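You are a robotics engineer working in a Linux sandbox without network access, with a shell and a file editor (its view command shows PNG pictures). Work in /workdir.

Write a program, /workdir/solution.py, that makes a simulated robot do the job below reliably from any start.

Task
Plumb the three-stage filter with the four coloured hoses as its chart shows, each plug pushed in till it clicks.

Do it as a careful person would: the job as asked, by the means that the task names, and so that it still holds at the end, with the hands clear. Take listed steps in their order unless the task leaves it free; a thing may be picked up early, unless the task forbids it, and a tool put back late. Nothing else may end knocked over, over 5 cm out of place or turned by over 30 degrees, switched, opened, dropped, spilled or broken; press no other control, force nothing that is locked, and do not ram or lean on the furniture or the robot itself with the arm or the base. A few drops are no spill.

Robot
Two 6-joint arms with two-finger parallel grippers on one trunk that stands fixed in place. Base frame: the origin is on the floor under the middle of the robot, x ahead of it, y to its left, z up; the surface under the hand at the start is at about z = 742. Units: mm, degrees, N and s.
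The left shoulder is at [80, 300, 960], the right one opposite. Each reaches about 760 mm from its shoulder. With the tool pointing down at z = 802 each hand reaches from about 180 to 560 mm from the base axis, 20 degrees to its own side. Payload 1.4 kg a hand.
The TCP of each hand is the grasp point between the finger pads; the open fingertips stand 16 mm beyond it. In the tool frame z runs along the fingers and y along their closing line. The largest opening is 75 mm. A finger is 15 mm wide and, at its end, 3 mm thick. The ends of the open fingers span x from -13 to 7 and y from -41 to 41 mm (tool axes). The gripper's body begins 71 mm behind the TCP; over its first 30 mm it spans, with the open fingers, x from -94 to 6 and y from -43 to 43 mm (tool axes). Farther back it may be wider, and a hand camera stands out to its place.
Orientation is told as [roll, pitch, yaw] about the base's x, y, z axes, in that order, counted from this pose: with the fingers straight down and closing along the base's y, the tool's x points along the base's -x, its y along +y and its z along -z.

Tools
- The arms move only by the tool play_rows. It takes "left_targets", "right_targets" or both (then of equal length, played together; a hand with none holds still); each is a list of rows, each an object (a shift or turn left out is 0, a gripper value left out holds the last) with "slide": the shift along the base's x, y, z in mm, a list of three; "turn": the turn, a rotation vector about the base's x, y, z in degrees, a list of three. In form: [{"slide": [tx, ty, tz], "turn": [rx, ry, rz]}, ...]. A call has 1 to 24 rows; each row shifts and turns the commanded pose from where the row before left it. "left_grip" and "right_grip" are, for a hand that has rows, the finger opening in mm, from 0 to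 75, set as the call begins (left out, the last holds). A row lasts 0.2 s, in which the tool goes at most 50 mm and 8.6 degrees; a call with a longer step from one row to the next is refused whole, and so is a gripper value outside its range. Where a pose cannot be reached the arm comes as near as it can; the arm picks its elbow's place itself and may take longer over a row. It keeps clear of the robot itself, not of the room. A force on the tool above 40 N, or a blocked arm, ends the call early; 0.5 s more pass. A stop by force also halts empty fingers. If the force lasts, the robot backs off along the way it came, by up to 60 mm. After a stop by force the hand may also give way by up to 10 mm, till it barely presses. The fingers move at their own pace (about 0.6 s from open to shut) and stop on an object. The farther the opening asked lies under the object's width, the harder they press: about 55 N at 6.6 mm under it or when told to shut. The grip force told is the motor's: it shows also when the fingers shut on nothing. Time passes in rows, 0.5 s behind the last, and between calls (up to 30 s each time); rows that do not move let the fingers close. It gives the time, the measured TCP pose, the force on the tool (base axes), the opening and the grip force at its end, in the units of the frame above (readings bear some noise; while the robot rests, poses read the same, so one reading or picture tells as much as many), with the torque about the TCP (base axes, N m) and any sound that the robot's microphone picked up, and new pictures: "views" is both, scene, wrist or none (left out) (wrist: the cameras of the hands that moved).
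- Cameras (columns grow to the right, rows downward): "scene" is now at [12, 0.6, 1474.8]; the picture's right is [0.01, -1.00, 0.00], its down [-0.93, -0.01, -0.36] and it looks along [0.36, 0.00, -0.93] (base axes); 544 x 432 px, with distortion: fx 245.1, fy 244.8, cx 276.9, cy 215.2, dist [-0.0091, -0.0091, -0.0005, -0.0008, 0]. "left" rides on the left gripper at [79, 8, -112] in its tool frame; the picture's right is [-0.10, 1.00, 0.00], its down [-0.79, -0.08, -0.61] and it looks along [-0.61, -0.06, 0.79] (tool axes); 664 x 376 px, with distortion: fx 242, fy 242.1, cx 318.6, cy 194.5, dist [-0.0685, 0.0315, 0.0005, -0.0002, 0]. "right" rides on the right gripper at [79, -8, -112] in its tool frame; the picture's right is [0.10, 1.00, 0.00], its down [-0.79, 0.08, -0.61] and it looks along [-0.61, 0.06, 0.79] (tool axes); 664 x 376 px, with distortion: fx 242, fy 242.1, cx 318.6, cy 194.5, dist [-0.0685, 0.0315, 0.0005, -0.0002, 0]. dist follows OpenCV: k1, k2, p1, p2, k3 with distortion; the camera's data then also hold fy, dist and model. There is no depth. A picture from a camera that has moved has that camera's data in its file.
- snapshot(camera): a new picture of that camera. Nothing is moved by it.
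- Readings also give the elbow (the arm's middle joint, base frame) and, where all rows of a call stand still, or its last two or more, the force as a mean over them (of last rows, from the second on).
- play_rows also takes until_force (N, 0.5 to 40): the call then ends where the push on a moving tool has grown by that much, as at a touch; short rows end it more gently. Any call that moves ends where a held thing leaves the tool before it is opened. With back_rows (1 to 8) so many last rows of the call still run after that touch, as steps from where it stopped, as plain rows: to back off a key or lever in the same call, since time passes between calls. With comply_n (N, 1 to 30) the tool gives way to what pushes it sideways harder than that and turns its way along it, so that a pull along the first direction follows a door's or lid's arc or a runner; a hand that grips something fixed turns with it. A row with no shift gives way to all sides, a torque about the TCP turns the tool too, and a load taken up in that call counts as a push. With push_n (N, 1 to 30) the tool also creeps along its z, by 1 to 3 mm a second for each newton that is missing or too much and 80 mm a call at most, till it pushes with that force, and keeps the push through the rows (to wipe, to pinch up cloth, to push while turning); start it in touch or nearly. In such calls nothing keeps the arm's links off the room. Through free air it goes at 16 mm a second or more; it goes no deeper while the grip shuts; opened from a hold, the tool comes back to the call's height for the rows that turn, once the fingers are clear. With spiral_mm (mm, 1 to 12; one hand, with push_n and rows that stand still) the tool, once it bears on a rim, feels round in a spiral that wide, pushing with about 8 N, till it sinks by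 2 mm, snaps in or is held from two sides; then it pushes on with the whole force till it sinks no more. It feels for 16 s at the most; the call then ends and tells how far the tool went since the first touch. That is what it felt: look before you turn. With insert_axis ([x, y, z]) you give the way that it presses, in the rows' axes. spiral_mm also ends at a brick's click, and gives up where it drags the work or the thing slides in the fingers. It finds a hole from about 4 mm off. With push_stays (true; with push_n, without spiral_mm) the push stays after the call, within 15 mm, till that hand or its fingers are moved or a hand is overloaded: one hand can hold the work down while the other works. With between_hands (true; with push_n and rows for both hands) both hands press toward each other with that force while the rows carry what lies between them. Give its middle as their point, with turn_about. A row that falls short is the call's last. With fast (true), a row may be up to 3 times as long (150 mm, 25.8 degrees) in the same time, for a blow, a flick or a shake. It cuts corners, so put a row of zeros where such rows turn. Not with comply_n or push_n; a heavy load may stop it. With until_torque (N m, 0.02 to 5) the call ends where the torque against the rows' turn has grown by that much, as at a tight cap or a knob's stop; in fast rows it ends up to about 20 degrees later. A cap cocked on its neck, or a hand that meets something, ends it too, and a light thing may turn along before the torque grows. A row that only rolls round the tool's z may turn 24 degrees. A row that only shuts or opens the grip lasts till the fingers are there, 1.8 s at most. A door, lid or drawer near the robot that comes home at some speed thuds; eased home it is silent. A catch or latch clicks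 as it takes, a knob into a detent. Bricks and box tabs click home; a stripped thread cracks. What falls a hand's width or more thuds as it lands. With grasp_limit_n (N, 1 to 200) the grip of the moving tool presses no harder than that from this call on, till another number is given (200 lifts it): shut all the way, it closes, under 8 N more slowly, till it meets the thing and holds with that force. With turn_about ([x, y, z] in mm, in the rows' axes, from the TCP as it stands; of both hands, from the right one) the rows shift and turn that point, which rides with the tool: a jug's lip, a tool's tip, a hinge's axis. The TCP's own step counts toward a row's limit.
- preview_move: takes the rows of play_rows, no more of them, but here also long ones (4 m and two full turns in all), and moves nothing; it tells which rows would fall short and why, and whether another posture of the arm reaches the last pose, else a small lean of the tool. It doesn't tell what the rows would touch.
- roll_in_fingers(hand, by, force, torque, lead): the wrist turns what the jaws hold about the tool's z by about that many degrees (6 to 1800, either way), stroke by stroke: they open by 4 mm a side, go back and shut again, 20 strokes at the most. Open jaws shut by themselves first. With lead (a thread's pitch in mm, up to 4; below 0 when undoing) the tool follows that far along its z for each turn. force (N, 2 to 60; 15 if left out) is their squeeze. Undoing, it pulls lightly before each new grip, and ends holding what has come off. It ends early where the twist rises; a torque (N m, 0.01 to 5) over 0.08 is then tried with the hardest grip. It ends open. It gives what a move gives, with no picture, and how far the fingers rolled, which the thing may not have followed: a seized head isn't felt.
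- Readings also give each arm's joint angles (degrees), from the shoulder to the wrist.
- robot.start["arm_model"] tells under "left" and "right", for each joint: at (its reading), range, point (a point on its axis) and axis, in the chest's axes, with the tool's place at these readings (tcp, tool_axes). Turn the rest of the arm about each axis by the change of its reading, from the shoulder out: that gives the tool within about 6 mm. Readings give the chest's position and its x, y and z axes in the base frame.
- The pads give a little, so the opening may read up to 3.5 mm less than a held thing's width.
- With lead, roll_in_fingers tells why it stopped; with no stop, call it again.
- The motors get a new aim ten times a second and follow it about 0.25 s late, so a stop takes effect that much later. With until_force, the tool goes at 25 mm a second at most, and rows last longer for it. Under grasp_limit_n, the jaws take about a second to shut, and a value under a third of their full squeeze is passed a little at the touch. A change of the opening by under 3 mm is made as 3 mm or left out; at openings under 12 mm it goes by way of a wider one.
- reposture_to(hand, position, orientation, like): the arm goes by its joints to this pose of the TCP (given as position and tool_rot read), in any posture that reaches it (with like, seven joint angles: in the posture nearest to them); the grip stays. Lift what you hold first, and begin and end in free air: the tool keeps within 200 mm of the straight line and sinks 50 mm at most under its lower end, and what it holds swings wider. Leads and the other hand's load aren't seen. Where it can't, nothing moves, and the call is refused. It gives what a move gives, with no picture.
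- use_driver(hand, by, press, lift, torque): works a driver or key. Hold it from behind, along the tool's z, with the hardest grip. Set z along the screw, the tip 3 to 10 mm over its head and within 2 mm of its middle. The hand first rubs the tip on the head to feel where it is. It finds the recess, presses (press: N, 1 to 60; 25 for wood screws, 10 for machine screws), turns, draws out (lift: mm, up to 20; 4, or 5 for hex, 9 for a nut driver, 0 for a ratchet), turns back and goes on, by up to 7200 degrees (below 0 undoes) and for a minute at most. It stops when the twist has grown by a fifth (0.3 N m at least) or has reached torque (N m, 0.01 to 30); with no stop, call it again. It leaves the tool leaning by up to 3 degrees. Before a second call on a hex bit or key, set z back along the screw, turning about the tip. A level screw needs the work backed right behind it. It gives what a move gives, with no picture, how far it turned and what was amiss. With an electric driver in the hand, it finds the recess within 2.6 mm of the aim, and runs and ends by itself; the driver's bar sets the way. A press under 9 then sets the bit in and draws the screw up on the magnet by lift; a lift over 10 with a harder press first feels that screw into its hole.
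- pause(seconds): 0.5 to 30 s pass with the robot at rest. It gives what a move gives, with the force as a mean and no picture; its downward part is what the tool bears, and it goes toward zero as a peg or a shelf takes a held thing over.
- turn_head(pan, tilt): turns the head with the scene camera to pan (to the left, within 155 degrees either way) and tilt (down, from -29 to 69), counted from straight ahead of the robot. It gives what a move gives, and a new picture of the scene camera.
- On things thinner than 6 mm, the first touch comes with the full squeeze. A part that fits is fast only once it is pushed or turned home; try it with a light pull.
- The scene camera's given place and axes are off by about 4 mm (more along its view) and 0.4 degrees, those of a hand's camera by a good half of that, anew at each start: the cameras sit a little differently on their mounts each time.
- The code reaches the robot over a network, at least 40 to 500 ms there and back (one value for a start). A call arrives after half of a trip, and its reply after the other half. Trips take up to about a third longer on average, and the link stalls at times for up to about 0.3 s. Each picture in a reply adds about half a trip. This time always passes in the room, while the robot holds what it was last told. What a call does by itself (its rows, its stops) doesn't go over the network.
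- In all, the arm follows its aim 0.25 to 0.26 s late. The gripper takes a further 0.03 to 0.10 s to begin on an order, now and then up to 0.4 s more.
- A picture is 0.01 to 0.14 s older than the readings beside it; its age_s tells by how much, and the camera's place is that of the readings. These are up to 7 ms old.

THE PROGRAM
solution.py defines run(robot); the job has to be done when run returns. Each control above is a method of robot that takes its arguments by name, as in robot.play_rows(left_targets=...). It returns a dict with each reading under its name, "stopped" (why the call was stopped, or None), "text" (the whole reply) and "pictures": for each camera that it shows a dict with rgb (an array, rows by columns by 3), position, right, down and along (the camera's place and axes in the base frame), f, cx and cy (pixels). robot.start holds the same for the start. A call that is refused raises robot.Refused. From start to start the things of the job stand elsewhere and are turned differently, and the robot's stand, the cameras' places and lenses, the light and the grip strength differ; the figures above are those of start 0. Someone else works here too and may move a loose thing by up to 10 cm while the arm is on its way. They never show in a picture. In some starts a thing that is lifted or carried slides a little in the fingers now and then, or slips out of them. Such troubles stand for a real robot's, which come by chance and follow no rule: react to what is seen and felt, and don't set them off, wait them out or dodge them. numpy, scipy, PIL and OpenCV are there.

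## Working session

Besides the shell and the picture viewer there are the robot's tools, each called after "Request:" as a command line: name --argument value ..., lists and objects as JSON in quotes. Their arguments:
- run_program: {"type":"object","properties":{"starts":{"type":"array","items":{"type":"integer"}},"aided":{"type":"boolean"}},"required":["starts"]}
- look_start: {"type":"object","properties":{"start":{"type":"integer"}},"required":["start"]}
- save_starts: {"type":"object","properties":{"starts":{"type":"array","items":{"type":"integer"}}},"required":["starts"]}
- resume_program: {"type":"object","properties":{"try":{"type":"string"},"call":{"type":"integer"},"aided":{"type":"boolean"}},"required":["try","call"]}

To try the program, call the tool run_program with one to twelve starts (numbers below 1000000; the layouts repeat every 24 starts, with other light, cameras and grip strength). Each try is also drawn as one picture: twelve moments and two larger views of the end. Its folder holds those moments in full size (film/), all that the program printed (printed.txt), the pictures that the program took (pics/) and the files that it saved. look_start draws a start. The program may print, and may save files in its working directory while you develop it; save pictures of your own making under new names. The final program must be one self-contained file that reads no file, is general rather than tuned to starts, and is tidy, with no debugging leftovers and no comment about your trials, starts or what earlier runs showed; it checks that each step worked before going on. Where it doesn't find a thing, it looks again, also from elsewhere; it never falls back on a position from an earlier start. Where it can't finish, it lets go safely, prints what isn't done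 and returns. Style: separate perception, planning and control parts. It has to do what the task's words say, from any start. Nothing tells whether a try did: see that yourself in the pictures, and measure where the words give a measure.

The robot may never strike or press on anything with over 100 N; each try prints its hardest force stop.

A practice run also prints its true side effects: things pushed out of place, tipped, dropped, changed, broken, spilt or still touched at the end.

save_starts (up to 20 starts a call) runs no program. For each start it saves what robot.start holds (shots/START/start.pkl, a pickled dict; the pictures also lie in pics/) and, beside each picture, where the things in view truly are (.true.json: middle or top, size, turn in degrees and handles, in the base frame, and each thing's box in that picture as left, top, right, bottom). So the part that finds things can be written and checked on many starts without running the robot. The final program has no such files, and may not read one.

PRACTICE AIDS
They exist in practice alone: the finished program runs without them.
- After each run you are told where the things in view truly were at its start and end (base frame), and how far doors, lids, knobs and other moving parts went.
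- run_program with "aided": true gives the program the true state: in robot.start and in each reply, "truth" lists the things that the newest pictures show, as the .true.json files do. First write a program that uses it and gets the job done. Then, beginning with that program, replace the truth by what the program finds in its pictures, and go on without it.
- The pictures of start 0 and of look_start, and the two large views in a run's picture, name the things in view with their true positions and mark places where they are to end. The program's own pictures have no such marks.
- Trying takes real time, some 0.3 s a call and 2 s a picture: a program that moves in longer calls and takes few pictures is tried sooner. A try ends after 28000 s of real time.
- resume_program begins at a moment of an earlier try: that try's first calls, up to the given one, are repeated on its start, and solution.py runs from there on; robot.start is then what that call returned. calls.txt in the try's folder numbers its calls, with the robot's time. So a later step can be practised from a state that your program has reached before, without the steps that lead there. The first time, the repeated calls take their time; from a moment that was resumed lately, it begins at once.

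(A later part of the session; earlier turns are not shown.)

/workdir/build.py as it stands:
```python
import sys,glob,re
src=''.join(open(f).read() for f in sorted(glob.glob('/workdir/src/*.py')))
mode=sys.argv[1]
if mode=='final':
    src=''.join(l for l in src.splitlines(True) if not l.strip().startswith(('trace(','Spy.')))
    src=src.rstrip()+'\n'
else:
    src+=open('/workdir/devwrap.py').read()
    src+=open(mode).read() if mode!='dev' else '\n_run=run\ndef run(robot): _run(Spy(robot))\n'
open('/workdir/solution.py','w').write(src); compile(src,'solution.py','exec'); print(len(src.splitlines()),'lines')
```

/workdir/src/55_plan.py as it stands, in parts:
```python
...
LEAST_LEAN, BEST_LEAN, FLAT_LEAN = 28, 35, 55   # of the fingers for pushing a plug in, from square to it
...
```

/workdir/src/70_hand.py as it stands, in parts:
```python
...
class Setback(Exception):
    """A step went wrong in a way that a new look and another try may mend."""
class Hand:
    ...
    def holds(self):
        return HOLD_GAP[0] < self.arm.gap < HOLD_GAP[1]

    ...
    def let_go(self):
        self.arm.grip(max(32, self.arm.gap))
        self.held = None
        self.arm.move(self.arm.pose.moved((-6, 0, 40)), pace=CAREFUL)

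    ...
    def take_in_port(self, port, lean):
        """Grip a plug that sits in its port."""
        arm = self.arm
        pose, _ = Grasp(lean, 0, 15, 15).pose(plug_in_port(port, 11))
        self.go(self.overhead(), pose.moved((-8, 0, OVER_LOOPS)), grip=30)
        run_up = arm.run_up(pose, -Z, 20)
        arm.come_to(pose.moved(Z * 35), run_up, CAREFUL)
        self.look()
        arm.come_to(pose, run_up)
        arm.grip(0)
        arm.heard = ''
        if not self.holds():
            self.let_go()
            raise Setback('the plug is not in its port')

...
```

```bash
cd /workdir && cat src/70_hand.py
```

```text
# ---------------------------------------------------------------- control: what a hand does

HOVER = 30
HOLD_GAP = (12.0, 17.5)
ENTERED, STAYS_IN, HOME = 2.4, 6.0, 12.0    # how deep a plug is in its port, mm
THRUSTS = (17, 22, 26, 28.5, 31, 34)        # N
VIEWPOINTS = ((0, 0, 0, 18), (45, 0, 0, 12), (10, 80, -18, 18), (10, -80, 18, 18))   # back, aside, yaw, lean
SEARCH = ((0, 0), (0, 1.8), (0, -1.8), (1.8, 0), (-1.8, 0))                          # round a port, y and z


class Setback(Exception):
    """A step went wrong in a way that a new look and another try may mend."""


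class Hand:
    """An arm with its camera and the plug that it holds (in tool axes)."""

    def __init__(self, robot, side, locator, plugged):
        self.arm, self.sign = Arm(robot, side), SIDES[side]
        self.locator, self.plugged = locator, plugged
        self.colour = self.held = None
        self.resting = False

    def look(self):
        view = self.arm.picture()
        if self.locator.locate(view, self.plugged):
            self.arm.correct(view)
        trace('look', view.located, len(view.marks), self.arm.shift, self.arm.twist)
        return view

    def go(self, *poses, **options):
        self.resting = False
        if not self.arm.move(*poses, **options):
            raise Setback('the hand met something')

    def overhead(self):
        """The pose straight over the hand from which it can travel."""
        pose = self.arm.pose
        return pose.moved(Z * max(0.0, OVER_LOOPS - pose.p[2]))

    def own_side(self, y):
        """The nearest y at which the hand works with ease."""
        middle = self.arm.frame.p[1]
        return self.sign * max(self.sign * (y + middle), -85) - middle

    def rest(self):
        """Go out of the other hand's way and out of the head's view."""
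        if not self.resting:
            rest = Pose((260, 520 * self.sign, 980), hand_axes(40 * self.sign, 25))
            self.resting = self.arm.move(self.overhead(), self.arm.frame.inverse() @ rest)

    def survey(self, colour, place, count):
        """Look down on a place, from elsewhere too, till so many plugs of a colour are seen."""
        best = None, []
        for back, aside, yaw, lean in VIEWPOINTS:
            x = max(min(place[0] - 30, -150) - back, 225 - self.arm.frame.p[0])
            pose = Pose((x, self.own_side(place[1] + aside), OVER_LOOPS), hand_axes(yaw, lean))
            self.go(self.overhead(), pose, grip=75)
            view = self.look()
            plugs = find_plugs(view, colour)[:count] if view.located else []
            trace('survey', *[p.carried(self.arm.frame) for p in plugs])
            if len(plugs) > len(best[1]):
                best = view, plugs
            if len(plugs) == count:
                break
        return best

    def look_down(self, y):
        """A view straight down on where the hoses' bends lie."""
        x = max(-185, 235 - self.arm.frame.p[0])
        self.go(self.overhead(), Pose((x, self.own_side(y), OVER_LOOPS), hand_axes(0, -5)), grip=75)
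        return self.arm.picture()

    def find_again(self, colour, plug, survey):
        """The plug as it is seen from just over it."""
        view = self.look()
        found = find_plugs(view, colour) + [fit_plug([view], colour, plug, on_table, (9, 6, 3, 2, 2))]
        trace('hover', *[p.carried(self.arm.frame) for p in found])
        found = [p for p in found if p.score > 0.45 and np.linalg.norm(p.centre - plug.centre) < 14
                 and p.direction @ plug.direction > 0.88]
        if not found:
            raise Setback('the plug is no longer where it was seen')
        if view.located:
            both = refine_plug([survey, view], colour, found[0])
            trace('both', both.carried(self.arm.frame))
            if both.score > 0.65:
                return both
        return found[0]

    def pick(self, colour, plug, grasp, survey):
        arm = self.arm
        pose, raised = grasp.pose(plug)
        self.go(self.overhead(), pose.moved(Z * (OVER_LOOPS - pose.p[2])), grip=grasp.opening)
        self.go(pose.moved(Z * (HOVER + 25)), pace=2 * CAREFUL)
        run_up = arm.run_up(pose, -Z, 20)
        for _ in range(3):
            arm.come_to(pose.moved(Z * HOVER), run_up, CAREFUL)
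            plug = self.find_again(colour, plug, survey)
            while grasp.lean > 5 and meets_robot(grasp.pose(plug)[0], arm.frame):
                grasp = grasp._replace(lean=grasp.lean - 2)
            pose, raised = grasp.pose(plug)
            trace('off', arm.pose.p - pose.p, raised)
            if np.linalg.norm(arm.pose.p - pose.p - Z * HOVER) < 6:
                break
        low = pose.moved(-Z * min(raised, 2.5))
        arm.come_to(low, run_up)
        short = arm.pose.p[2] - low.p[2]
        trace('down', arm.pose.p - pose.p, short)
        if arm.stopped or short > 9:
            raise Setback('a finger came down on something')
        arm.move(arm.pose.moved(Z * (max(short, 0) + 2.5)), pace=SLOW)
        seen = plug.carried(arm.pose.inverse())
        arm.grip(0)
        self.colour, self.held = colour, Plug(seen.centre * (1, 0, 1), seen.direction * (1, 0, 1))
        self.check_hold()
        self.go(arm.pose.moved(Z * 45), pace=CAREFUL)
        self.see_held()

    def holds(self):
        return HOLD_GAP[0] < self.arm.gap < HOLD_GAP[1]

    def check_hold(self):
        if not self.holds():
            raise Setback(f'the fingers hold no plug (opening {self.arm.gap:.0f} mm)')

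    def see_held(self):
        """Renew how the plug sits in the fingers; gives the place of its tip."""
        self.check_hold()
        view = self.look()
        held = find_held(view, self.colour, self.arm.pose, self.held)
        if held.score < 0.35:
            raise Setback('the plug is not seen in the fingers')
        aside = float(np.clip(held.at(GRASP_AT)[1], -3, 3))
        self.arm.centre_camera(aside)
        self.held = Plug(held.centre - aside * Y, held.direction, held.score)
        trace('held', self.held.at(TIP), self.held.direction * 100, aside, self.held.carried(self.arm.frame @ self.arm.pose), 'tip', self.tip())
        return self.tip()

    def tip(self):
        return self.arm.pose.out(self.held.at(TIP))

    def bring(self, *places, pace=CAREFUL):
        """Take the held plug by way of these places."""
        self.go(*[hand_for(self.held, place) for place in places], pace=pace)
        self.check_hold()

    def carry(self, y, z):
        """Lift the plug to a height, turn it toward the filter and take it sideways."""
        start = self.own_side(self.tip()[1])
        self.bring(pointing_in(CARRY_X, start, z), pointing_in(CARRY_X, y, z), pace=1.5 * CAREFUL)

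    def lower(self, place):
        """Lay the plug on the table under a place."""
        self.bring(place)
        self.look()
        self.bring(Plug((*place.centre[:2], TABLE_Z + BODY_R + 4), place.direction))
        self.let_go()

    def set_down(self, y):
        """Lay the plug down pointing at the filter, far enough from the robot to be taken again."""
        self.bring(pointing_in(CARRY_X, y, TABLE_Z + 90))
        self.lower(pointing_in(float(np.clip(392 - self.arm.frame.p[0], CARRY_X, -40)), y, TABLE_Z + 60))

    def let_go(self):
        self.arm.grip(max(32, self.arm.gap))
        self.held = None
        self.arm.move(self.arm.pose.moved((-6, 0, 40)), pace=CAREFUL)

    def line_up(self, tip, run_up, within):
        """Bring the held plug's tip to a place, the plug square to the filter."""
        arm = self.arm
        for _ in range(3):
            axes = hand_for(self.held, pointing_in(*tip)).R
            for _ in range(4):
                arm.come_to(Pose(tip - axes @ self.held.at(TIP), axes), run_up)
                if arm.stopped or np.linalg.norm((self.tip() - tip)[1:]) < within:
                    break
            off = self.see_held() - tip
            if np.linalg.norm(off[1:]) < 1.3 * within and abs(off[0]) < 4:
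                break

    def touch_face(self, spot, run_up):
        """Touch the filter's face with the tip, which tells how far the plug stands out of the fingers."""
        self.line_up(spot - 6 * X, run_up, 2.0)
        push = Push(self.arm)
        push.to(3.5, 10, 3)
        tip = self.see_held()
        sight = self.held.at(TIP) - self.arm.camera.p
        slide = -sight * np.clip(tip[0], -10, 10) / (self.arm.pose.R @ sight)[0]
        self.held = Plug(self.held.centre + slide, self.held.direction)
        trace('touch', tip, slide)
        push.ease(10)

    def insert(self, port):
        """Put the held plug into a port, push it home and let go. Tells whether it clicked."""
        mouth = np.array([0.0, PORT_Y[port], 0.0])
        self.bring(pointing_in(*mouth + (-30, 0, 8)))
        self.see_held()
        run_up = self.arm.run_up(hand_for(self.held, pointing_in(*mouth)), X, 12)
        self.touch_face(mouth + 11 * Z, run_up)
        for aside, up in SEARCH:
            self.line_up(mouth + (-4, aside, up), run_up, 0.9)
            self.arm.heard = ''
            push = Push(self.arm)
            push.to(2, 7, 2)
            push.to(10, 10)
            depth = self.see_held()[0]
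            if ENTERED < depth < STAYS_IN:
                push.thrust(THRUSTS[0] - 2)
                depth = self.see_held()[0]
            if depth > STAYS_IN or self.clicked():
                self.press(push)
                if self.clicked() or self.see_held()[0] > STAYS_IN:
                    push.ease(3)
                    self.let_go()
                    return self.clicked()
            push.ease(12)
        raise Setback('the plug did not go into its port')

    def clicked(self):
        return 'snap' in self.arm.heard or 'click' in self.arm.heard

    def press(self, push):
        """Push harder and harder till the plug clicks."""
        for force in THRUSTS:
            if not self.clicked():
                push.thrust(force)
                trace('press', force, push.advance, self.arm.heard)

    def take_in_port(self, port, lean):
        """Grip a plug that sits in its port. Tells whether there was one."""
        arm = self.arm
        pose, _ = Grasp(lean, 0, 15, 15).pose(plug_in_port(port, 11))
        self.go(self.overhead(), pose.moved((-8, 0, OVER_LOOPS)), grip=30)
        run_up = arm.run_up(pose, -Z, 20)
        arm.come_to(pose.moved(Z * 35), run_up, CAREFUL)
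        self.look()
        arm.come_to(pose, run_up)
        arm.grip(0)
        arm.heard = ''
        if not self.holds():
            self.let_go()
        return self.holds()

    def press_home(self, port):
        """Take a plug that sits in its port anew, with flatter fingers, and push it home. Tells whether it clicked."""
        if not self.take_in_port(port, FLAT_LEAN):
            raise Setback('the plug is not in its port')
        push = Push(self.arm)
        self.press(push)
        push.ease(3)
        self.let_go()
        return self.clicked()

    def pull_out(self, colour, port):
        if not self.take_in_port(port, BEST_LEAN):
            raise Setback('the plug is not in its port')
        self.colour, self.held = colour, plug_in_port(port).carried(self.arm.pose.inverse())
        pull = Push(self.arm)
        for force in THRUSTS[:4]:
            pull.thrust(-force)
            if self.see_held()[0] < 0:
                return pull.ease(10)
        pull.ease(-3)
        self.let_go()
        raise Setback('the plug does not come out of its port')

    def recover(self, aside):
        """After a setback: lay what is held down, so far to the side, and open the fingers."""
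        try:
            if self.held is not None and self.holds() and self.arm.pose.p[2] > TABLE_Z + 35:
                _, y, z = self.tip()
                self.bring(pointing_in(CARRY_X, y, z))
                self.set_down(y + aside)
        except Setback as setback:
            print(f'Letting go: {setback}.')
        if self.held is not None or self.arm.gap < 20:
            self.let_go()
```

```bash
cd /workdir && cat src/80_job.py
```

```text
# ---------------------------------------------------------------- the job

TABLE_HEIGHT = 742
HEAD_TURNS = ((0, 60), (14, 64), (-14, 64), (0, 68))
MOST_STEPS, MOST_PRESSES, MOST_UNHOOKINGS, MOST_SETBACKS = 45, 3, 4, 4


class Job:
    def __init__(self, robot):
        self.robot = robot
        self.plugged = {}               # port: whether its plug has clicked
        locator = Locator()
        self.hands = {side: Hand(robot, side, locator, self.plugged) for side in SIDES}
        self.frame = self.chart = None
        self.colour = None              # of the hose that is being worked on
        self.parking = []
        self.tried, self.setbacks, self.pressed = Counter(), Counter(), Counter()
        self.unhookings, self.tidied = 0, set()
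        self.random = np.random.default_rng(0)

    def overviews(self):
        """Pictures from the head with the arms out of the way: first as it stands, then turned."""
        for hand in self.hands.values():
            hand.rest()
        yield View(self.robot.snapshot(camera='scene')['pictures']['scene'])
        for pan, tilt in HEAD_TURNS:
            yield View(self.robot.turn_head(pan=pan, tilt=tilt)['pictures']['scene'])

    def study(self):
        """Find the filter, read its chart and see where a hose can be laid aside."""
        for hand in self.hands.values():
            hand.arm.frame = Pose((0, 0, TABLE_HEIGHT + PORT_HEIGHT), np.eye(3))
        for view in self.overviews():
            self.frame = self.frame or find_filter(view, TABLE_HEIGHT)
            self.chart = self.chart or read_chart(view)
            if self.frame and self.chart:
                view.pose = self.frame.inverse() @ view.pose
                clear = min((1, -1), key=lambda sign: clutter(view, sign * FAR_PARKING))
                self.parking = [clear * FAR_PARKING, -clear * NEAR_PARKING]
                for hand in self.hands.values():
                    hand.arm.frame = self.frame
                trace('study', self.frame.p, self.chart, self.parking)
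                return True
        return False

    def take(self, side):
        """This hand, with the other one out of its way."""
        for other, hand in self.hands.items():
            if other != side:
                hand.rest()
        return self.hands[side]

    def working_side(self, y):
        return 'left' if y + self.frame.p[1] > 0 else 'right'

    def places_of(self, colours):
        """Where (x, y) the loose plugs of these colours lie."""
        places = {}
        for view in self.overviews():
            view.pose = self.frame.inverse() @ view.pose
            seen = {colour: plug_places(view, colour) for colour in colours}
            places.update({colour: np.mean(found, axis=0) for colour, found in seen.items() if found})
            if len(places) == len(colours):
                break
        for colour, y in itertools.product(colours, (200, 0, -200)):
            if colour not in places:
                _, plugs = self.take(self.working_side(y)).survey(colour, (-120, y), 1)
                if plugs:
                    places[colour] = plugs[0].centre[:2]
        if len(places) < len(colours):
            raise Setback('a hose is not to be seen')
        trace('places', {c: np.round(p).tolist() for c, p in places.items()})
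        return places

    def crossings_of(self, places):
        """Where the loose hoses lie across each other, as seen from close by at two places."""
        if len(places) < 2:
            return []
        ys = sorted(place[1] for place in places.values())
        close = [y for pair in zip(ys, ys[1:]) if pair[1] - pair[0] < 280 for y in pair]
        if not close:
            return []
        middle = (close[0] + close[-1]) / 2
        hand = self.take(self.working_side(middle))
        found = []
        for y in (middle + 85 * hand.sign, middle - 85 * hand.sign):
            found += find_crossings(hand.look_down(y), list(places))
        trace('crossings', [(c.upper, c.lower, np.round(c.place[:2]).tolist()) for c in found])
        return found

    def hoses_in_air(self, colour, plug):
        """Points along the hoses that hang from the filter; this plug is the loose end of its hose."""
        lines = [np.zeros((0, 3))]
        for other, ports in self.chart.items():
            ends = [plug_in_port(port) for port in ports if port in self.plugged]
            if ends and other == colour:
                ends.append(plug)
            if len(ends) == 2:
                lines.append(hose_line(*ends))
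        return np.vstack(lines)

    def choose_grasp(self, first, colour, view, plugs, goals, least_lean):
        """The best hand, plug and grasp with which the plug can then be taken to the goals."""
        options = []
        for plug in plugs:
            room = room_beside(view, plug, HOSE_COLOURS)
            trace('room', room)
            for cost, grasp in grasps_for(plug, room, self.hoses_in_air(colour, plug), self.frame):
                cost += self.random.random() * min(self.setbacks[colour], 4)
                if grasp.lean >= least_lean:
                    options += [(cost + 1.5 * (side != first), side, plug, grasp) for side in SIDES]
        for cost, side, plug, grasp in sorted(options, key=lambda option: option[0]):
            pose, _ = grasp.pose(plug)
            held = plug.carried(pose.inverse())
            poses = [pose, pose.moved(Z * (OVER_LOOPS - pose.p[2]))] + [hand_for(held, goal) for goal in goals]
            if all(self.hands[side].arm.reaches(p) and not meets_robot(p, self.frame) for p in poses):
                trace('grasp', cost, side, plug, grasp)
                return side, plug, grasp
        return None

    def fetch(self, side, colour, view, plugs, goals, least_lean=0):
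        """Pick one of these plugs up. Gives the hand and the plug, or None where no grasp will do."""
        choice = self.choose_grasp(side, colour, view, plugs, goals, least_lean)
        if choice is None:
            return None
        chosen, plug, grasp = choice
        hand = self.take(chosen)
        if chosen != side:
            hand.survey(colour, plug.centre, 1)
        hand.pick(colour, plug, grasp, view)
        return hand, plug

    def survey(self, side, colour, place, count):
        view, plugs = self.take(side).survey(colour, place, count)
        if not plugs:
            raise Setback(f'no {colour} plug is seen')
        return view, leftmost_first(plugs)

    def unhook(self, crossings, places):
        """Of two hooked hoses, one is on top at the crossing next to the plugs. Its plug is lifted
        over the other hose's leg, after which that other hose lies wholly on top."""
        self.unhookings += 1
        middle = (places[crossings[0].upper] + places[crossings[0].lower]) / 2
        upper, lower, place = min(crossings, key=lambda crossing: np.linalg.norm(crossing.place[:2] - middle))
        Spy.colour = upper
        pivot = np.mean([crossing.place for crossing in crossings if crossing.upper == lower], axis=0)
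        side = self.working_side(middle[1])
        _, others = self.survey(side, lower, places[lower], 2)
        view, plugs = self.survey(side, upper, places[upper], 2)
        if len(plugs) < 2 or len(others) < 2:
            raise Setback('not all plugs of the hooked hoses are seen')
        plug = min(plugs, key=lambda p: np.linalg.norm(p.at(-np.linalg.norm(place - p.centre)) - place))
        way = unhooking_way(plug, pivot, others)
        trace('unhook', upper, pivot, *way)
        fetched = self.fetch(side, upper, view, [plug], way + [Plug(way[-1].centre - 33 * Z, way[-1].direction)])
        if fetched is None:
            raise Setback(f'the hooked {upper} hose lies where it cannot be grasped')
        hand, _ = fetched
        hand.bring(*way[:-1], pace=CAREFUL / 2)
        hand.lower(way[-1])

    def shift(self, side, colour, view, plugs, spot):
        """Lay a hose down at a spot, its plugs toward the filter."""
        fetched = self.fetch(side, colour, view, plugs, [pointing_in(CARRY_X, spot, CARRY_Z)])
        if fetched is None:
            raise Setback(f'the {colour} hose lies where it cannot be grasped')
        hand, plug = fetched
        y = spot + (0 if len(plugs) == 1 else 38 if plug is plugs[0] else -38)
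        hand.carry(y, CARRY_Z)
        hand.set_down(y)

    def begin_hose(self, step, place):
        """Shift a hose, or put its first plug in so that the second trails on the free side.
        A hose that lies badly for that is first laid down anew."""
        side, colour, spot, free = step
        view, plugs = self.survey(side, colour, place, 2)
        if spot is not None:
            return self.shift(side, colour, view, plugs, spot)
        port = min(self.chart[colour], key=lambda p: free * PORT_Y[p])
        over = PORT_Y[port] + 30 * free
        goals = [pointing_in(CARRY_X, over, CARRY_Z), plug_in_port(port)]
        fetched = None
        if len(plugs) == 2 or colour in self.tidied:
            least_lean = 0 if colour in self.tidied else LEAST_LEAN
            fetched = self.fetch(side, colour, view, [plugs[-1 if free > 0 else 0]], goals, least_lean)
        if fetched is None:
            self.tidied.add(colour)
            return self.shift(side, colour, view, plugs, float(place[1]))
        self.tidied.discard(colour)
        hand, _ = fetched
        hand.carry(over, CARRY_Z)
        hand.bring(pointing_in(CARRY_X, over, 8))
        self.plugged[port] = hand.insert(port)
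        trace('INSERTED', port, self.plugged[port])

    def ports_of(self, colour):
        """Of a hose that is half plumbed: the empty port, the filled one, and the side where its loose end lies."""
        empty, filled = sorted(self.chart[colour], key=lambda port: port in self.plugged)
        return empty, filled, np.sign(PORT_Y[empty] - PORT_Y[filled])

    def finish_hose(self, colour):
        """Put in the second plug of a hose."""
        port, first, free = self.ports_of(colour)
        place = (-110, PORT_Y[first] + 100 * free)
        if self.setbacks[colour]:
            place = self.places_of([colour])[colour]
        side = next((side for side, hand in self.hands.items() if not hand.resting), self.working_side(place[1]))
        view, plugs = self.survey(side, colour, place, 1)
        fetched = self.fetch(side, colour, view, plugs, [plug_in_port(port)])
        if fetched is None:
            raise Setback(f'the second {colour} plug lies where it cannot be grasped')
        hand, _ = fetched
        hand.carry(PORT_Y[port] + 15 * free, 8)
        self.plugged[port] = hand.insert(port)
        trace('INSERTED', port, self.plugged[port])

    def undo_hose(self, colour):
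        """Take the first plug out again and lay the hose down, to begin it afresh."""
        _, port, _ = self.ports_of(colour)
        self.setbacks[colour] = 0
        hand = self.take(self.working_side(PORT_Y[port]))
        hand.pull_out(colour, port)
        del self.plugged[port]
        hand.bring(pointing_in(CARRY_X, PORT_Y[port], 8))
        hand.set_down(PORT_Y[port])

    def press_again(self, port):
        self.pressed[port] += 1
        self.plugged[port] = self.take(self.working_side(PORT_Y[port])).press_home(port)
        trace('PRESSED', port, self.plugged[port])
        if not self.plugged[port]:
            self.inspect([port])

    def inspect(self, ports):
        """Measure how deep a plug sits in each of these ports, and set right what is noted of them."""
        depths = {port: [] for port in ports}
        middle = float(np.mean([PORT_Y[port] for port in ports]))
        for y in (middle,) if len(ports) <= 2 else (105, -105):
            hand = self.take(self.working_side(y))
            hand.go(hand.overhead(), Pose((-70, hand.own_side(y), OVER_LOOPS + 15), hand_axes(0, 25)), grip=75)
            view = hand.look()
            for port in ports:
                depth = depth_in_port(view, self.colour_of(port), port) if abs(PORT_Y[port] - y) < 200 else None
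                depths[port] += [] if depth is None else [depth]
        trace('depths', {port: np.round(d, 1).tolist() for port, d in depths.items()})
        for port, seen in depths.items():
            if not seen:
                continue
            if max(seen) == 0:
                self.plugged.pop(port, None)
            elif max(seen) < HOME:
                self.plugged[port] = False
            else:
                self.plugged[port] = self.plugged.get(port, False) or self.pressed[port] > 0

    def colour_of(self, port):
        return next(colour for colour, ports in self.chart.items() if port in ports)

    def filled(self, colour):
        return sum(port in self.plugged for port in self.chart[colour])

    def unclicked(self):
        return [port for port, clicked in self.plugged.items() if not clicked and self.pressed[port] < MOST_PRESSES]

    def next_step(self):
        """Do the next thing that the job needs. Tells whether there was any."""
        unclicked = self.unclicked()
        begun = [colour for colour in self.chart if self.filled(colour) == 1]
        loose = [colour for colour in self.chart if self.filled(colour) == 0]
        self.colour = None
        if unclicked:
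            self.colour = self.colour_of(unclicked[0])
            self.press_again(unclicked[0])
        elif begun:
            self.colour = begun[0]
            Spy.colour = self.colour
            (self.finish_hose if self.setbacks[self.colour] < MOST_SETBACKS else self.undo_hose)(self.colour)
        elif loose:
            places = self.places_of(loose)
            crossings = self.crossings_of(places)
            if hook_among(crossings) and self.unhookings < MOST_UNHOOKINGS:
                self.unhook(hook_among(crossings), places)
            else:
                step = plan_steps(self.chart, {colour: float(place[1]) for colour, place in places.items()},
                                  [crossing[:2] for crossing in crossings], self.frame.p[1], self.parking,
                                  self.tried)[0]
                self.colour = step.colour
                Spy.colour = self.colour
                self.tried[step] += 1
                self.begin_hose(step, places[step.colour])
        else:
            self.inspect(range(len(PORT_Y)))
            return len(self.plugged) < len(PORT_Y) or bool(self.unclicked())
        return True

    def recover(self):
        """Empty the hands after a setback, and see how the hose that was worked on now stands."""
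        colour = self.colour
        aside = 60 * self.ports_of(colour)[2] if colour and self.filled(colour) == 1 else 0
        for hand in self.hands.values():
            hand.recover(aside)
        if colour:
            self.inspect(self.chart[colour])

    def work(self):
        upset = False
        for _ in range(MOST_STEPS):
            try:
                if upset:
                    upset = False
                    self.recover()
                if not self.next_step():
                    break
                self.setbacks[self.colour] = 0
            except Setback as setback:
                print(f'Trying again: {setback}.')
                self.setbacks[self.colour] += 1
                upset = True
        for hand in self.hands.values():
            hand.recover(0)
            hand.rest()

    def report(self):
        for colour, ports in self.chart.items():
            for port in ports:
                if not self.plugged.get(port):
                    state = 'has not clicked' if port in self.plugged else 'is not in'
                    print(f'Not done: the {colour} plug for port {port + 1} from the left {state}.')


def run(robot):
    job = Job(robot)
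    if not job.study():
        print('Not done: the filter or its chart was not found.')
        return
    job.work()
    job.report()
```

```bash
cd /workdir && cat ed.py && python - <<'E'
import re
p='/workdir/src/70_hand.py'
s=open(p).read()
s=s.replace("""        if not self.holds():
            self.let_go()
        return self.holds()
""","""        if not self.holds():
            self.let_go()
            raise Setback('the plug is not in its port')
""")
s=s.replace('''"""Grip a plug that sits in its port. Tells whether there was one."""''','''"""Grip a plug that sits in its port."""''')
s=s.replace("""        if not self.take_in_port(port, FLAT_LEAN):
            raise Setback('the plug is not in its port')
""","""        self.take_in_port(port, FLAT_LEAN)
""")
s=s.replace("""        if not self.take_in_port(port, BEST_LEAN):
            raise Setback('the plug is not in its port')
""","""        self.take_in_port(port, BEST_LEAN)
""")
open(p,'w').write(s)
E
python build.py dev; cat src/55_plan.py src/52_hoses.py
```

```text
def sub(f,a,b):
    f='/workdir/src/'+f; s=open(f).read(); assert s.count(a)==1,(f,s.count(a),a); open(f,'w').write(s.replace(a,b))
def between(f,a,b,new):
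    f='/workdir/src/'+f; s=open(f).read(); i=s.index(a); j=s.index(b,i) if b else len(s); open(f,'w').write(s[:i]+new+s[j:])
1836 lines

# ---------------------------------------------------------------- planning: the order of the work
# A plumbed hose stands out from the filter as a loop. The hand can't work under a loop or carry
# a hose across one, nor lift a hose that another one covers, so what is in the way is shifted first.

SIDES = dict(left=1, right=-1)
FAR_PARKING, NEAR_PARKING = 365, 245

# spot is where the hose is laid, or None to plumb it; its second plug then trails on the free side.
Step = namedtuple('Step', 'colour side spot free')


def zone_of(ports):
    return float(np.mean([PORT_Y[port] for port in ports]))


def crowding(y, others, width):
    return sum(max(0.0, 1 - abs(y - other) / width) for other in others)


def possible_steps(chart, places, covers, middle, parking):
    """Each step that could come next, with its cost. places holds the y of each loose hose,
    covers the pairs of an upper and a lower hose, and middle the filter's y in the base frame."""
    loops = [zone_of(ports) for colour, ports in chart.items() if colour not in places]
    spots = [zone_of(chart[colour]) for colour in places] + parking
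    for (colour, y), (side, sign) in itertools.product(places.items(), SIDES.items()):
        others = [place for other, place in places.items() if other != colour]

        def stretch(place, limit):
            across = -sign * (place + middle)
            return max(0.0, across - limit) / 12 + max(0.0, across + 200) / 4000

        def fetching(goal):
            crossed = sum(min(y, goal) < loop < max(y, goal) for loop in loops)
            covered = any(lower == colour for _, lower in covers)
            return 5 * crossed + 20 * covered + 12 * crowding(y, loops, 90) + stretch(y, 110)

        zone = zone_of(chart[colour])
        for free in (1, -1):
            landing = zone + 85 * free
            trouble = 6 * crowding(landing, loops, 80) + crowding(landing, others, 70)
            yield fetching(zone) + stretch(zone, 70) + trouble, Step(colour, side, None, free)
        for spot in spots:
            if abs(spot - y) > 20:
                trouble = 12 * crowding(spot, others + loops, 90)
                yield 1 + fetching(spot) + stretch(spot, 70) + trouble, Step(colour, side, spot, None)


def plan_steps(chart, places, covers, middle, parking, tried):
    """The cheapest run of steps that plumbs all loose hoses. Steps that were tried before cost more."""
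    order = itertools.count()
    queue, done = [(0.0, next(order), places, frozenset(covers), [])], set()
    while True:
        cost, _, places, covers, steps = heapq.heappop(queue)
        if not places:
            trace('plan', cost, [tuple(s) for s in steps])
            return steps
        state = frozenset(places.items()), covers
        if state in done:
            continue
        done.add(state)
        for more, step in possible_steps(chart, places, covers, middle, parking):
            after = {colour: y for colour, y in {**places, step.colour: step.spot}.items() if y is not None}
            still = frozenset(pair for pair in covers if step.colour not in pair)
            heapq.heappush(queue, (cost + more + 0.4 * tried[step], next(order), after, still, steps + [step]))


def hook_among(crossings):
    """The crossings of two hoses that each lie over the other somewhere; none if there are no such two."""
    for upper, lower, _ in crossings:
        shared = [crossing for crossing in crossings if {crossing.upper, crossing.lower} == {upper, lower}]
        if any(crossing.upper == lower for crossing in shared):
            return shared
    return []


def unhooking_way(plug, pivot, others):
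    """The places, low over the table, by which a plug swings round a pivot till it is between two others."""
    start, end = (plug.centre - pivot)[:2], (np.mean([other.centre for other in others], axis=0) - pivot)[:2]
    first, last = (np.degrees(np.arctan2(arm[1], arm[0])) for arm in (start, end))
    last = first + (last - first + 180) % 360 - 180
    reach = min(np.linalg.norm(end) + 45, (-60 - pivot[0]) / max(heading(last)[0], 0.1))
    yaw = angles_of(plug.direction)[0]
    way = []
    for part in (0.35, 0.7, 1.0):
        radius = np.linalg.norm(start) + part * (reach - np.linalg.norm(start))
        centre = pivot + radius * heading(first + part * (last - first))
        way.append(Plug((*centre[:2], TABLE_Z + 45), heading(yaw + part * ((last - yaw + 180) % 360 - 180))))
    return way


# ---------------------------------------------------------------- planning: how a plug is held

PINCH = np.array([-1.0, 0.0, 9.0])              # tool axes: where a plug's axis should pass between the pads
LEAST_LEAN, BEST_LEAN, FLAT_LEAN = 28, 35, 55   # of the fingers for pushing a plug in, from square to it
OVER_LOOPS, CARRY_Z, CARRY_X = 55, 115, -72
ROBOT_FRONT, ROBOT_TOP = 196, 880               # base frame: the hand's camera keeps ahead of the one or over the other
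CAMERA_AT = np.array([79.0, 0.0, -112.0])
CAMERA_BOX = np.array([(x, y, z) for x in (63, 95) for y in (-24, 24) for z in (-128, -96)] + [(0, 0, -120)], float)


class Grasp(namedtuple('Grasp', 'lean roll left right')):
    """The hand's lean and roll against a plug, and how far to its left and right the open fingers stand."""

    @property
    def opening(self):
        return self.left + self.right

    def pose(self, plug):
        """The hand's pose, raised as far as the table asks, and by how much it was raised."""
        frame = plug.frame()
        axes = frame.R @ hand_axes(0, self.lean, self.roll)
        pose = Pose(plug.at(GRASP_AT) - axes @ (PINCH + Y * (self.right - self.left) / 2), axes)
        up = np.cross(plug.direction, axes[:, 1])
        lowest = pose.out(np.vstack(gripper_parts(self.opening)))[:, 2].min()
        raised = max(0.0, min(TABLE_Z, plug.lowest()) + 1.5 - lowest) / up[2]
        return pose.moved(raised * up), raised


def pointing_in(x, y, z):
    """A plug that points toward the filter, with its tip at this place."""
    return Plug((x - TIP, y, z), X)


def hand_for(held, plug):
    """The upright hand's pose that brings a held plug to where this plug is."""
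    lean = np.degrees(np.arctan2(held.direction[2], -held.direction[0]))
    axes = plug.frame().R @ hand_axes(0, lean)
    axes = turn(np.degrees(np.cross(axes @ held.direction, plug.direction))) @ axes
    return Pose(plug.centre - axes @ held.centre, axes)


def meets_robot(pose, frame):
    camera = frame.out(pose.out(CAMERA_AT))
    return camera[0] < ROBOT_FRONT and camera[2] < ROBOT_TOP


def hose_line(one, other):
    """Points along a springy hose between two plugs, with the plugs themselves."""
    t = np.linspace(0, 1, 36)[:, None]
    a, b, c, d = one.at(REAR), one.at(REAR - 200), other.at(REAR - 200), other.at(REAR)
    line = (1 - t) ** 3 * a + 3 * t * (1 - t) ** 2 * b + 3 * t ** 2 * (1 - t) * c + t ** 3 * d
    return np.vstack([one.at(0), one.at(-11), line - 25 * np.sin(np.pi * t) ** 2 * Z, other.at(-11), other.at(0)])


def hand_points(opening):
    """Points that fill the gripper and its camera, in tool axes."""
    parts = gripper_parts(opening) + [CAMERA_BOX]
    return np.array([a + t * (b - a) for part in parts for a, b in itertools.combinations(part, 2)
                     for t in (0, 0.25, 0.5, 0.75, 1)])


def grasp_cost(plug, grasp, points, hoses, frame):
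    """How awkward a grasp is; infinite where the hand would meet the filter, the table or the robot."""
    pose, raised = grasp.pose(plug)
    hand = pose.out(points)
    at_filter = (hand[:, 0] > -7) & (np.abs(hand[:, 1]) < 240) & (hand[:, 2] < HEAD_TOP + 10)
    if at_filter.any() or raised > 7.5 or meets_robot(pose, frame):
        return np.inf
    cost = ((grasp.lean - BEST_LEAN) / 9) ** 2 + (grasp.roll / 16) ** 2 + max(0.0, raised - 4.5) ** 2 / 4
    cost += sum(max(0.0, 14 - width) for width in (grasp.left, grasp.right)) / 3
    hoses = hoses[np.linalg.norm(hoses - plug.at(REAR - 10), axis=1) > 45]
    if len(hoses):
        tree = cKDTree(hand)
        nearest = min(tree.query(hoses - Z * lift)[0].min() for lift in (0, 30, 60, 90))
        cost += (max(0.0, 20 - nearest) / 8) ** 2
    return cost


def grasps_for(plug, room, hoses, frame):
    """The ways to take a plug, with their costs. room is the free distance on its left and right."""
    left, right = (float(np.clip((BODY_R + free - 5) / 2, 10, 19)) for free in room)
    points = hand_points(left + right)
    found = []
    for lean, roll in itertools.product((10, 20, 28, 35, 42, 50), (0, 10, -10, 20, -20, 30, -30)):
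        grasp = Grasp(lean, roll, min(left, 19 - 0.3 * roll), min(right, 19 + 0.3 * roll))
        found.append((grasp_cost(plug, grasp, points, hoses, frame), grasp))
    return sorted(way for way in found if np.isfinite(way[0]))


def leftmost_first(plugs):
    """A hose's plugs in the order in which they lie as seen along their heading."""
    left = np.cross(Z, sum(plug.direction for plug in plugs))
    return sorted(plugs, key=lambda plug: -plug.centre @ left)


# ---------------------------------------------------------------- perception: hoses that lie across each other

Crossing = namedtuple('Crossing', 'upper lower place')


def grown(mask, pixels):
    disc = cv2.getStructuringElement(cv2.MORPH_ELLIPSE, (2 * pixels + 1,) * 2)
    return cv2.dilate(mask.astype(np.uint8), disc) > 0


def pieces(mask, touching):
    """How many sizeable pieces of a mask reach into a region."""
    _, labels, stats, _ = cv2.connectedComponentsWithStats(mask.astype(np.uint8))
    return sum(stats[k, cv2.CC_STAT_AREA] >= 14 for k in np.unique(labels[touching & mask]))


def find_crossings(view, colours):
    """Where two hoses meet, the lower one is seen in two pieces and the upper one whole."""
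    zone = table_zone(view)
    masks = {colour: (view.share(colour) > 0.5) & zone for colour in colours}
    found = []
    for pair in itertools.combinations(colours, 2):
        meeting = grown(masks[pair[0]], 3) & grown(masks[pair[1]], 3)
        count, labels, _, middles = cv2.connectedComponentsWithStats(grown(meeting, 4).astype(np.uint8))
        for k in range(1, count):
            around = grown(labels == k, 5)
            (whole, upper), (cut, lower) = sorted((pieces(masks[c] & around, labels == k), c) for c in pair)
            if 0 < whole < cut and not (around & view.hidden).any():
                found.append(Crossing(upper, lower, view.at_height(middles[k], TABLE_Z + 2 * HOSE_R)[0]))
    return found
```

```bash
cd /workdir && cat src/60_arm.py devwrap.py; cat grips.py
```

```text
# ---------------------------------------------------------------- control: one arm

JOINT_STIFFNESS = np.array([80, 80, 80, 10, 10, 10.0])      # N m per radian
JOINT_PRELOAD = np.array([0.9, 0.9, 0.9, 1.6, 1.6, 1.6])    # degrees; more than friction can hold back
BRISK, CAREFUL, SLOW = 35, 14, 5                            # mm a row
MOST_ROWS, JOINT_MARGIN = 24, 4


class Chain:
    """An arm's kinematics in the base frame."""

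    def __init__(self, model, chest):
        self.moving = [k for k, (low, high) in enumerate(model['range']) if high > low]
        self.rest = np.array(model['at'])[self.moving]
        self.range = np.array(model['range'])[self.moving]
        self.points = chest.out(np.array(model['point'])[self.moving])
        self.axes = np.array([chest.R @ unit_vector(model['axis'][k]) for k in self.moving])
        self.tool = chest @ Pose(model['tcp'], Rotation.from_matrix(np.array(model['tool_axes']).T).as_matrix())

    def forward(self, joints):
        """The tool's pose and the Jacobian (mm and radians per radian)."""
        link, points, axes = Pose(np.zeros(3), np.eye(3)), [], []
        for point, axis, swing in zip(self.points, self.axes, turn(self.axes * (joints - self.rest)[:, None])):
            points.append(link.out(point))
            axes.append(link.R @ axis)
            link = link @ Pose(point - swing @ point, swing)
        tool = link @ self.tool
        return tool, np.vstack([np.cross(axes, tool.p - points).T, np.transpose(axes)])

    def pose(self, joints):
        return self.forward(joints)[0]

    def solve(self, pose, joints):
        """Joint angles for a pose, found from the given ones; None where it is out of reach."""
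        joints = np.array(joints, float)
        for _ in range(30):
            tool, jacobian = self.forward(joints)
            off = np.r_[pose.p - tool.p, np.radians(turn_between(tool.R, pose.R))]
            if np.abs(off[:3]).max() < 0.01 and np.abs(off[3:]).max() < 1e-4:
                return joints
            joints += np.clip(np.degrees(np.linalg.lstsq(jacobian, off, rcond=None)[0]), -15, 15)
        return None

    def margin(self, joints):
        return -1.0 if joints is None else min((joints - self.range[:, 0]).min(), (self.range[:, 1] - joints).min())

    def lead(self, joints, force):
        """How far the soft joints must be told to go on for the tool to push with this force."""
        return np.degrees(self.forward(joints)[1][:3].T @ force / 1000 / JOINT_STIFFNESS)


class Arm:
    """Moves one hand in the filter's frame. The motors' readings are off, so every picture
    in which the filter is recognised renews a correction from read to true pose."""

    def __init__(self, robot, side):
        self.robot, self.side, start = robot, side, robot.start
        chest = Pose(start['chest position'], np.array(start['chest axes']).T)
        self.chain = Chain(start['arm_model'][side], chest)
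        self.frame = Pose(np.zeros(3), np.eye(3))
        self.shift, self.twist = np.zeros(3), np.zeros(3)
        self.heard = ''
        self.note(start)
        self.camera = self.read.inverse() @ View(start['pictures'][side]).pose

    def note(self, reply):
        reading = lambda name: reply[f'{self.side}_{name}']
        axes = Rotation.from_euler('xyz', reading('tool_rot'), degrees=True).as_matrix() @ TOOL_DOWN
        self.read = Pose(reading('position'), axes)
        self.joints = np.array(reading('joint angles'))[self.chain.moving]
        self.gap = reading('finger_gap')
        self.stopped = reply.get('stopped')
        self.heard += str(reply.get('heard') or '')

    @property
    def pose(self):
        return (self.frame.inverse() @ self.read).moved(self.shift, self.twist)

    def as_read(self, pose):
        return self.frame @ pose.moved(-self.shift, -self.twist)

    def joints_for(self, pose):
        return self.chain.solve(self.as_read(pose), self.joints)

    def picture(self):
        reply = self.robot.snapshot(camera=self.side)
        self.heard += str(reply.get('heard') or '')
        view = View(reply['pictures'][self.side], self.pose @ self.camera)
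        view.hide(gripper_parts(self.gap), self.camera, 1)
        return view

    def correct(self, view):
        true, read = view.pose @ self.camera.inverse(), self.frame.inverse() @ self.read
        self.shift, self.twist = true.p - read.p, turn_between(read.R, true.R)

    def centre_camera(self, aside):
        """Take in that the middle between the fingers is seen so far along the tool's y."""
        self.shift = self.shift + aside * self.pose.R[:, 1]
        self.camera = self.camera.moved(-aside * Y)

    def play(self, path, pace, grip=None, **options):
        """Shift the command by the steps of a path of base-frame poses. Tells whether it ran to its end."""
        rows = []
        for start, end in zip(path, path[1:]):
            slide, swing = end.p - start.p, turn_between(start.R, end.R)
            count = int(max(np.linalg.norm(slide) / pace, np.linalg.norm(swing) / min(pace / 3, 8)) + 1)
            rows += [dict(slide=(slide / count).tolist(), turn=(swing / count).tolist())] * count
        if grip is not None:
            options[f'{self.side}_grip'] = float(grip)
        for first in range(0, len(rows), MOST_ROWS):
            self.note(self.robot.play_rows(**{f'{self.side}_targets': rows[first:first + MOST_ROWS]}, **options))
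            if self.stopped:
                return False
        return True

    def move(self, *poses, pace=BRISK, grip=None):
        return self.play([self.read] + [self.as_read(pose) for pose in poses], pace, grip)

    def grip(self, opening, **options):
        return self.play([self.read, self.read], SLOW, opening, **options)

    def run_up(self, pose, way, back):
        """For each joint, the turn with which it comes to a pose along this way."""
        end, start = self.joints_for(pose), self.joints_for(pose.moved(-back * way))
        if end is None or start is None:
            return np.zeros(6)
        return np.where(end > start, 1, -1) * np.maximum(np.abs(end - start), JOINT_PRELOAD)

    def come_to(self, pose, run_up, pace=SLOW):
        """Move so that each joint ends its way turning as in run_up. Friction then holds the hand
        back alike each time, and a second call takes out what the first one left."""
        joints = self.joints_for(pose)
        if joints is None:
            return False
        end = self.as_read(pose)
        start = self.chain.pose(joints - run_up)
        return self.play([self.read, start, start, end], pace)

    def reaches(self, pose):
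        return self.chain.margin(self.chain.solve(self.as_read(pose), self.chain.rest)) > JOINT_MARGIN


class Push:
    """A straight push toward the filter. Each soft joint is told to lead by what its share
    of the load bends it, so the hand neither tilts nor bears sideways."""

    def __init__(self, arm):
        self.arm, self.way, self.joints = arm, arm.frame.R @ X, arm.joints
        self.start = self.aim = arm.chain.pose(arm.joints)
        self.force = 0.0

    @property
    def advance(self):
        return (self.arm.chain.pose(self.arm.joints).p - self.start.p) @ self.way

    def ramp(self, start, end):
        return list(np.linspace(start, end, int(abs(end - start) / 4.5) + 2)[1:])

    def play(self, forces, advance, pace):
        chain = self.arm.chain
        joints = chain.solve(self.start.moved(advance * self.way), self.joints)
        path = [self.aim] + [chain.pose(joints + chain.lead(joints, force * self.way)) for force in forces]
        self.aim, self.force = path[-1], forces[-1]
        if not self.arm.play(path, pace):
            self.aim, self.force = chain.pose(self.arm.joints), 0.0

    def to(self, force, advance, pace=2 * SLOW):
        """Push with this force, the hand being so far ahead of where it began."""
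        self.play(self.ramp(self.force, force), advance, pace)

    def thrust(self, force):
        """Push (or pull) hard for two seconds. It is let off within the call, or the arm counts as blocked."""
        forces = self.ramp(self.force, force) + [force] * 10 + self.ramp(force, 8 * np.sign(force))
        self.play(forces, self.advance, 45)

    def ease(self, back):
        self.to(0, self.advance - back, CAREFUL)

import builtins
LOG=open('log.txt','w')
def log(*a): builtins.print(*a,file=LOG,flush=True)
def print(*a): log(*a); builtins.print(*a)
np.set_printoptions(precision=1, suppress=True, linewidth=200)
def ps(p): return '%s yaw %.1f rise %.1f sc %.2f'%(np.round(p.centre,1),*angles_of(p.direction),p.score)
def trace(*a): log('   ',*[ps(x) if isinstance(x,Plug) else round(float(x),2) if isinstance(x,(float,np.floating)) else x for x in a])
class Spy:
    colour=None
    def __init__(s,robot): s.robot=robot; s.start=robot.start; s.Refused=robot.Refused; s.n=0; s.last=None
    def __getattr__(s,name):
        def call(**k):
            r=getattr(s.robot,name)(**k); s.n+=1; s.last=r
            side='left' if 'left_targets' in k or k.get('camera')=='left' else 'right'
            if name=='play_rows':
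                g=lambda n:r[side+'_'+n]
                log(s.n,r['t'],side[0],len(k[side+'_targets']),g('position'),g('tool_rot'),'F',g('force'),'gap',g('finger_gap'),g('finger_force'),r['stopped'] or '',r.get('heard') or '', ' '.join('SHORT '+l[:150] for l in r['text'].split('\n') if 'short' in l))
            else:
                log(s.n,r.get('t'),name,k.get('camera',''),[(t['centre'],t['yaw'],t['tilt']) for t in r.get('truth',[]) if t['name']==f'{Spy.colour} hose plug'] or '',r.get('heard') or '')
            return r
        return call
def resumed(robot,s):
    import pickle
    st=pickle.load(open(f'/workdir/shots/{s}/start.pkl','rb')); now=robot.start
    robot=Spy(robot); robot.start=st
    A={s:Arm(robot,s) for s in('left','right')}
    U=find_filter(View(st['pictures']['scene']),742)
    for a in A.values(): a.frame=U; a.note(now)
    return robot,A
import re,sys,numpy as np,os
num=lambda l:[float(x) for x in re.findall(r'-?\d+\.?\d*',l)]
def where(v):
    tip=np.array(v[:3]); d=np.array(v[3:6])/100; r=np.array([-1,0,9.])-tip; up=np.cross(d,[0,1,0])
    return '%5.1f/%4.1f/L%2.0f'%(22.5+r@d,r@up,np.degrees(np.arctan2(d[2],-d[0])))
for d in sys.argv[1:]:
    print(d); row=None; after=False
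    for l in open(d+('/log.txt' if os.path.exists(d+'/log.txt') else '/printed.txt')):
        s=l.strip()
        if s.startswith('grasp'):
            if row: print(*row)
            v=num(s); row=['%s x%4.0f yaw%4.0f rise%4.0f L%2.0f R%3.0f'%(s.split()[2][0],v[1],v[4],v[5],v[7],v[8])]; first=True; after=False
        elif s.startswith('held') and row:
            if first: row.append('first '+where(num(s))+' gap %s'%gap); first=False
            elif after: row.append('touched '+where(num(s))); after=False
        elif s.startswith('touch'): after=True
        elif s.startswith('press '): row.append('%s%s'%(s.split()[1],'*' if 'snap' in s else ''))
        elif s.startswith(('Trying','INSERTED','PRESSED')) and row: row.append(s[:60].replace('INSERTED','IN').replace('Trying again: ','!! '))
        m=re.search(r' gap ([\d.]+)',s)
        if m: gap=m[1]
        if row and 'thud' in s and re.match(r'\d',s): row.append('THUD')
        if row and 'left the tool' in s: row.append('LOST')
    if row: print(*row[:12])
```

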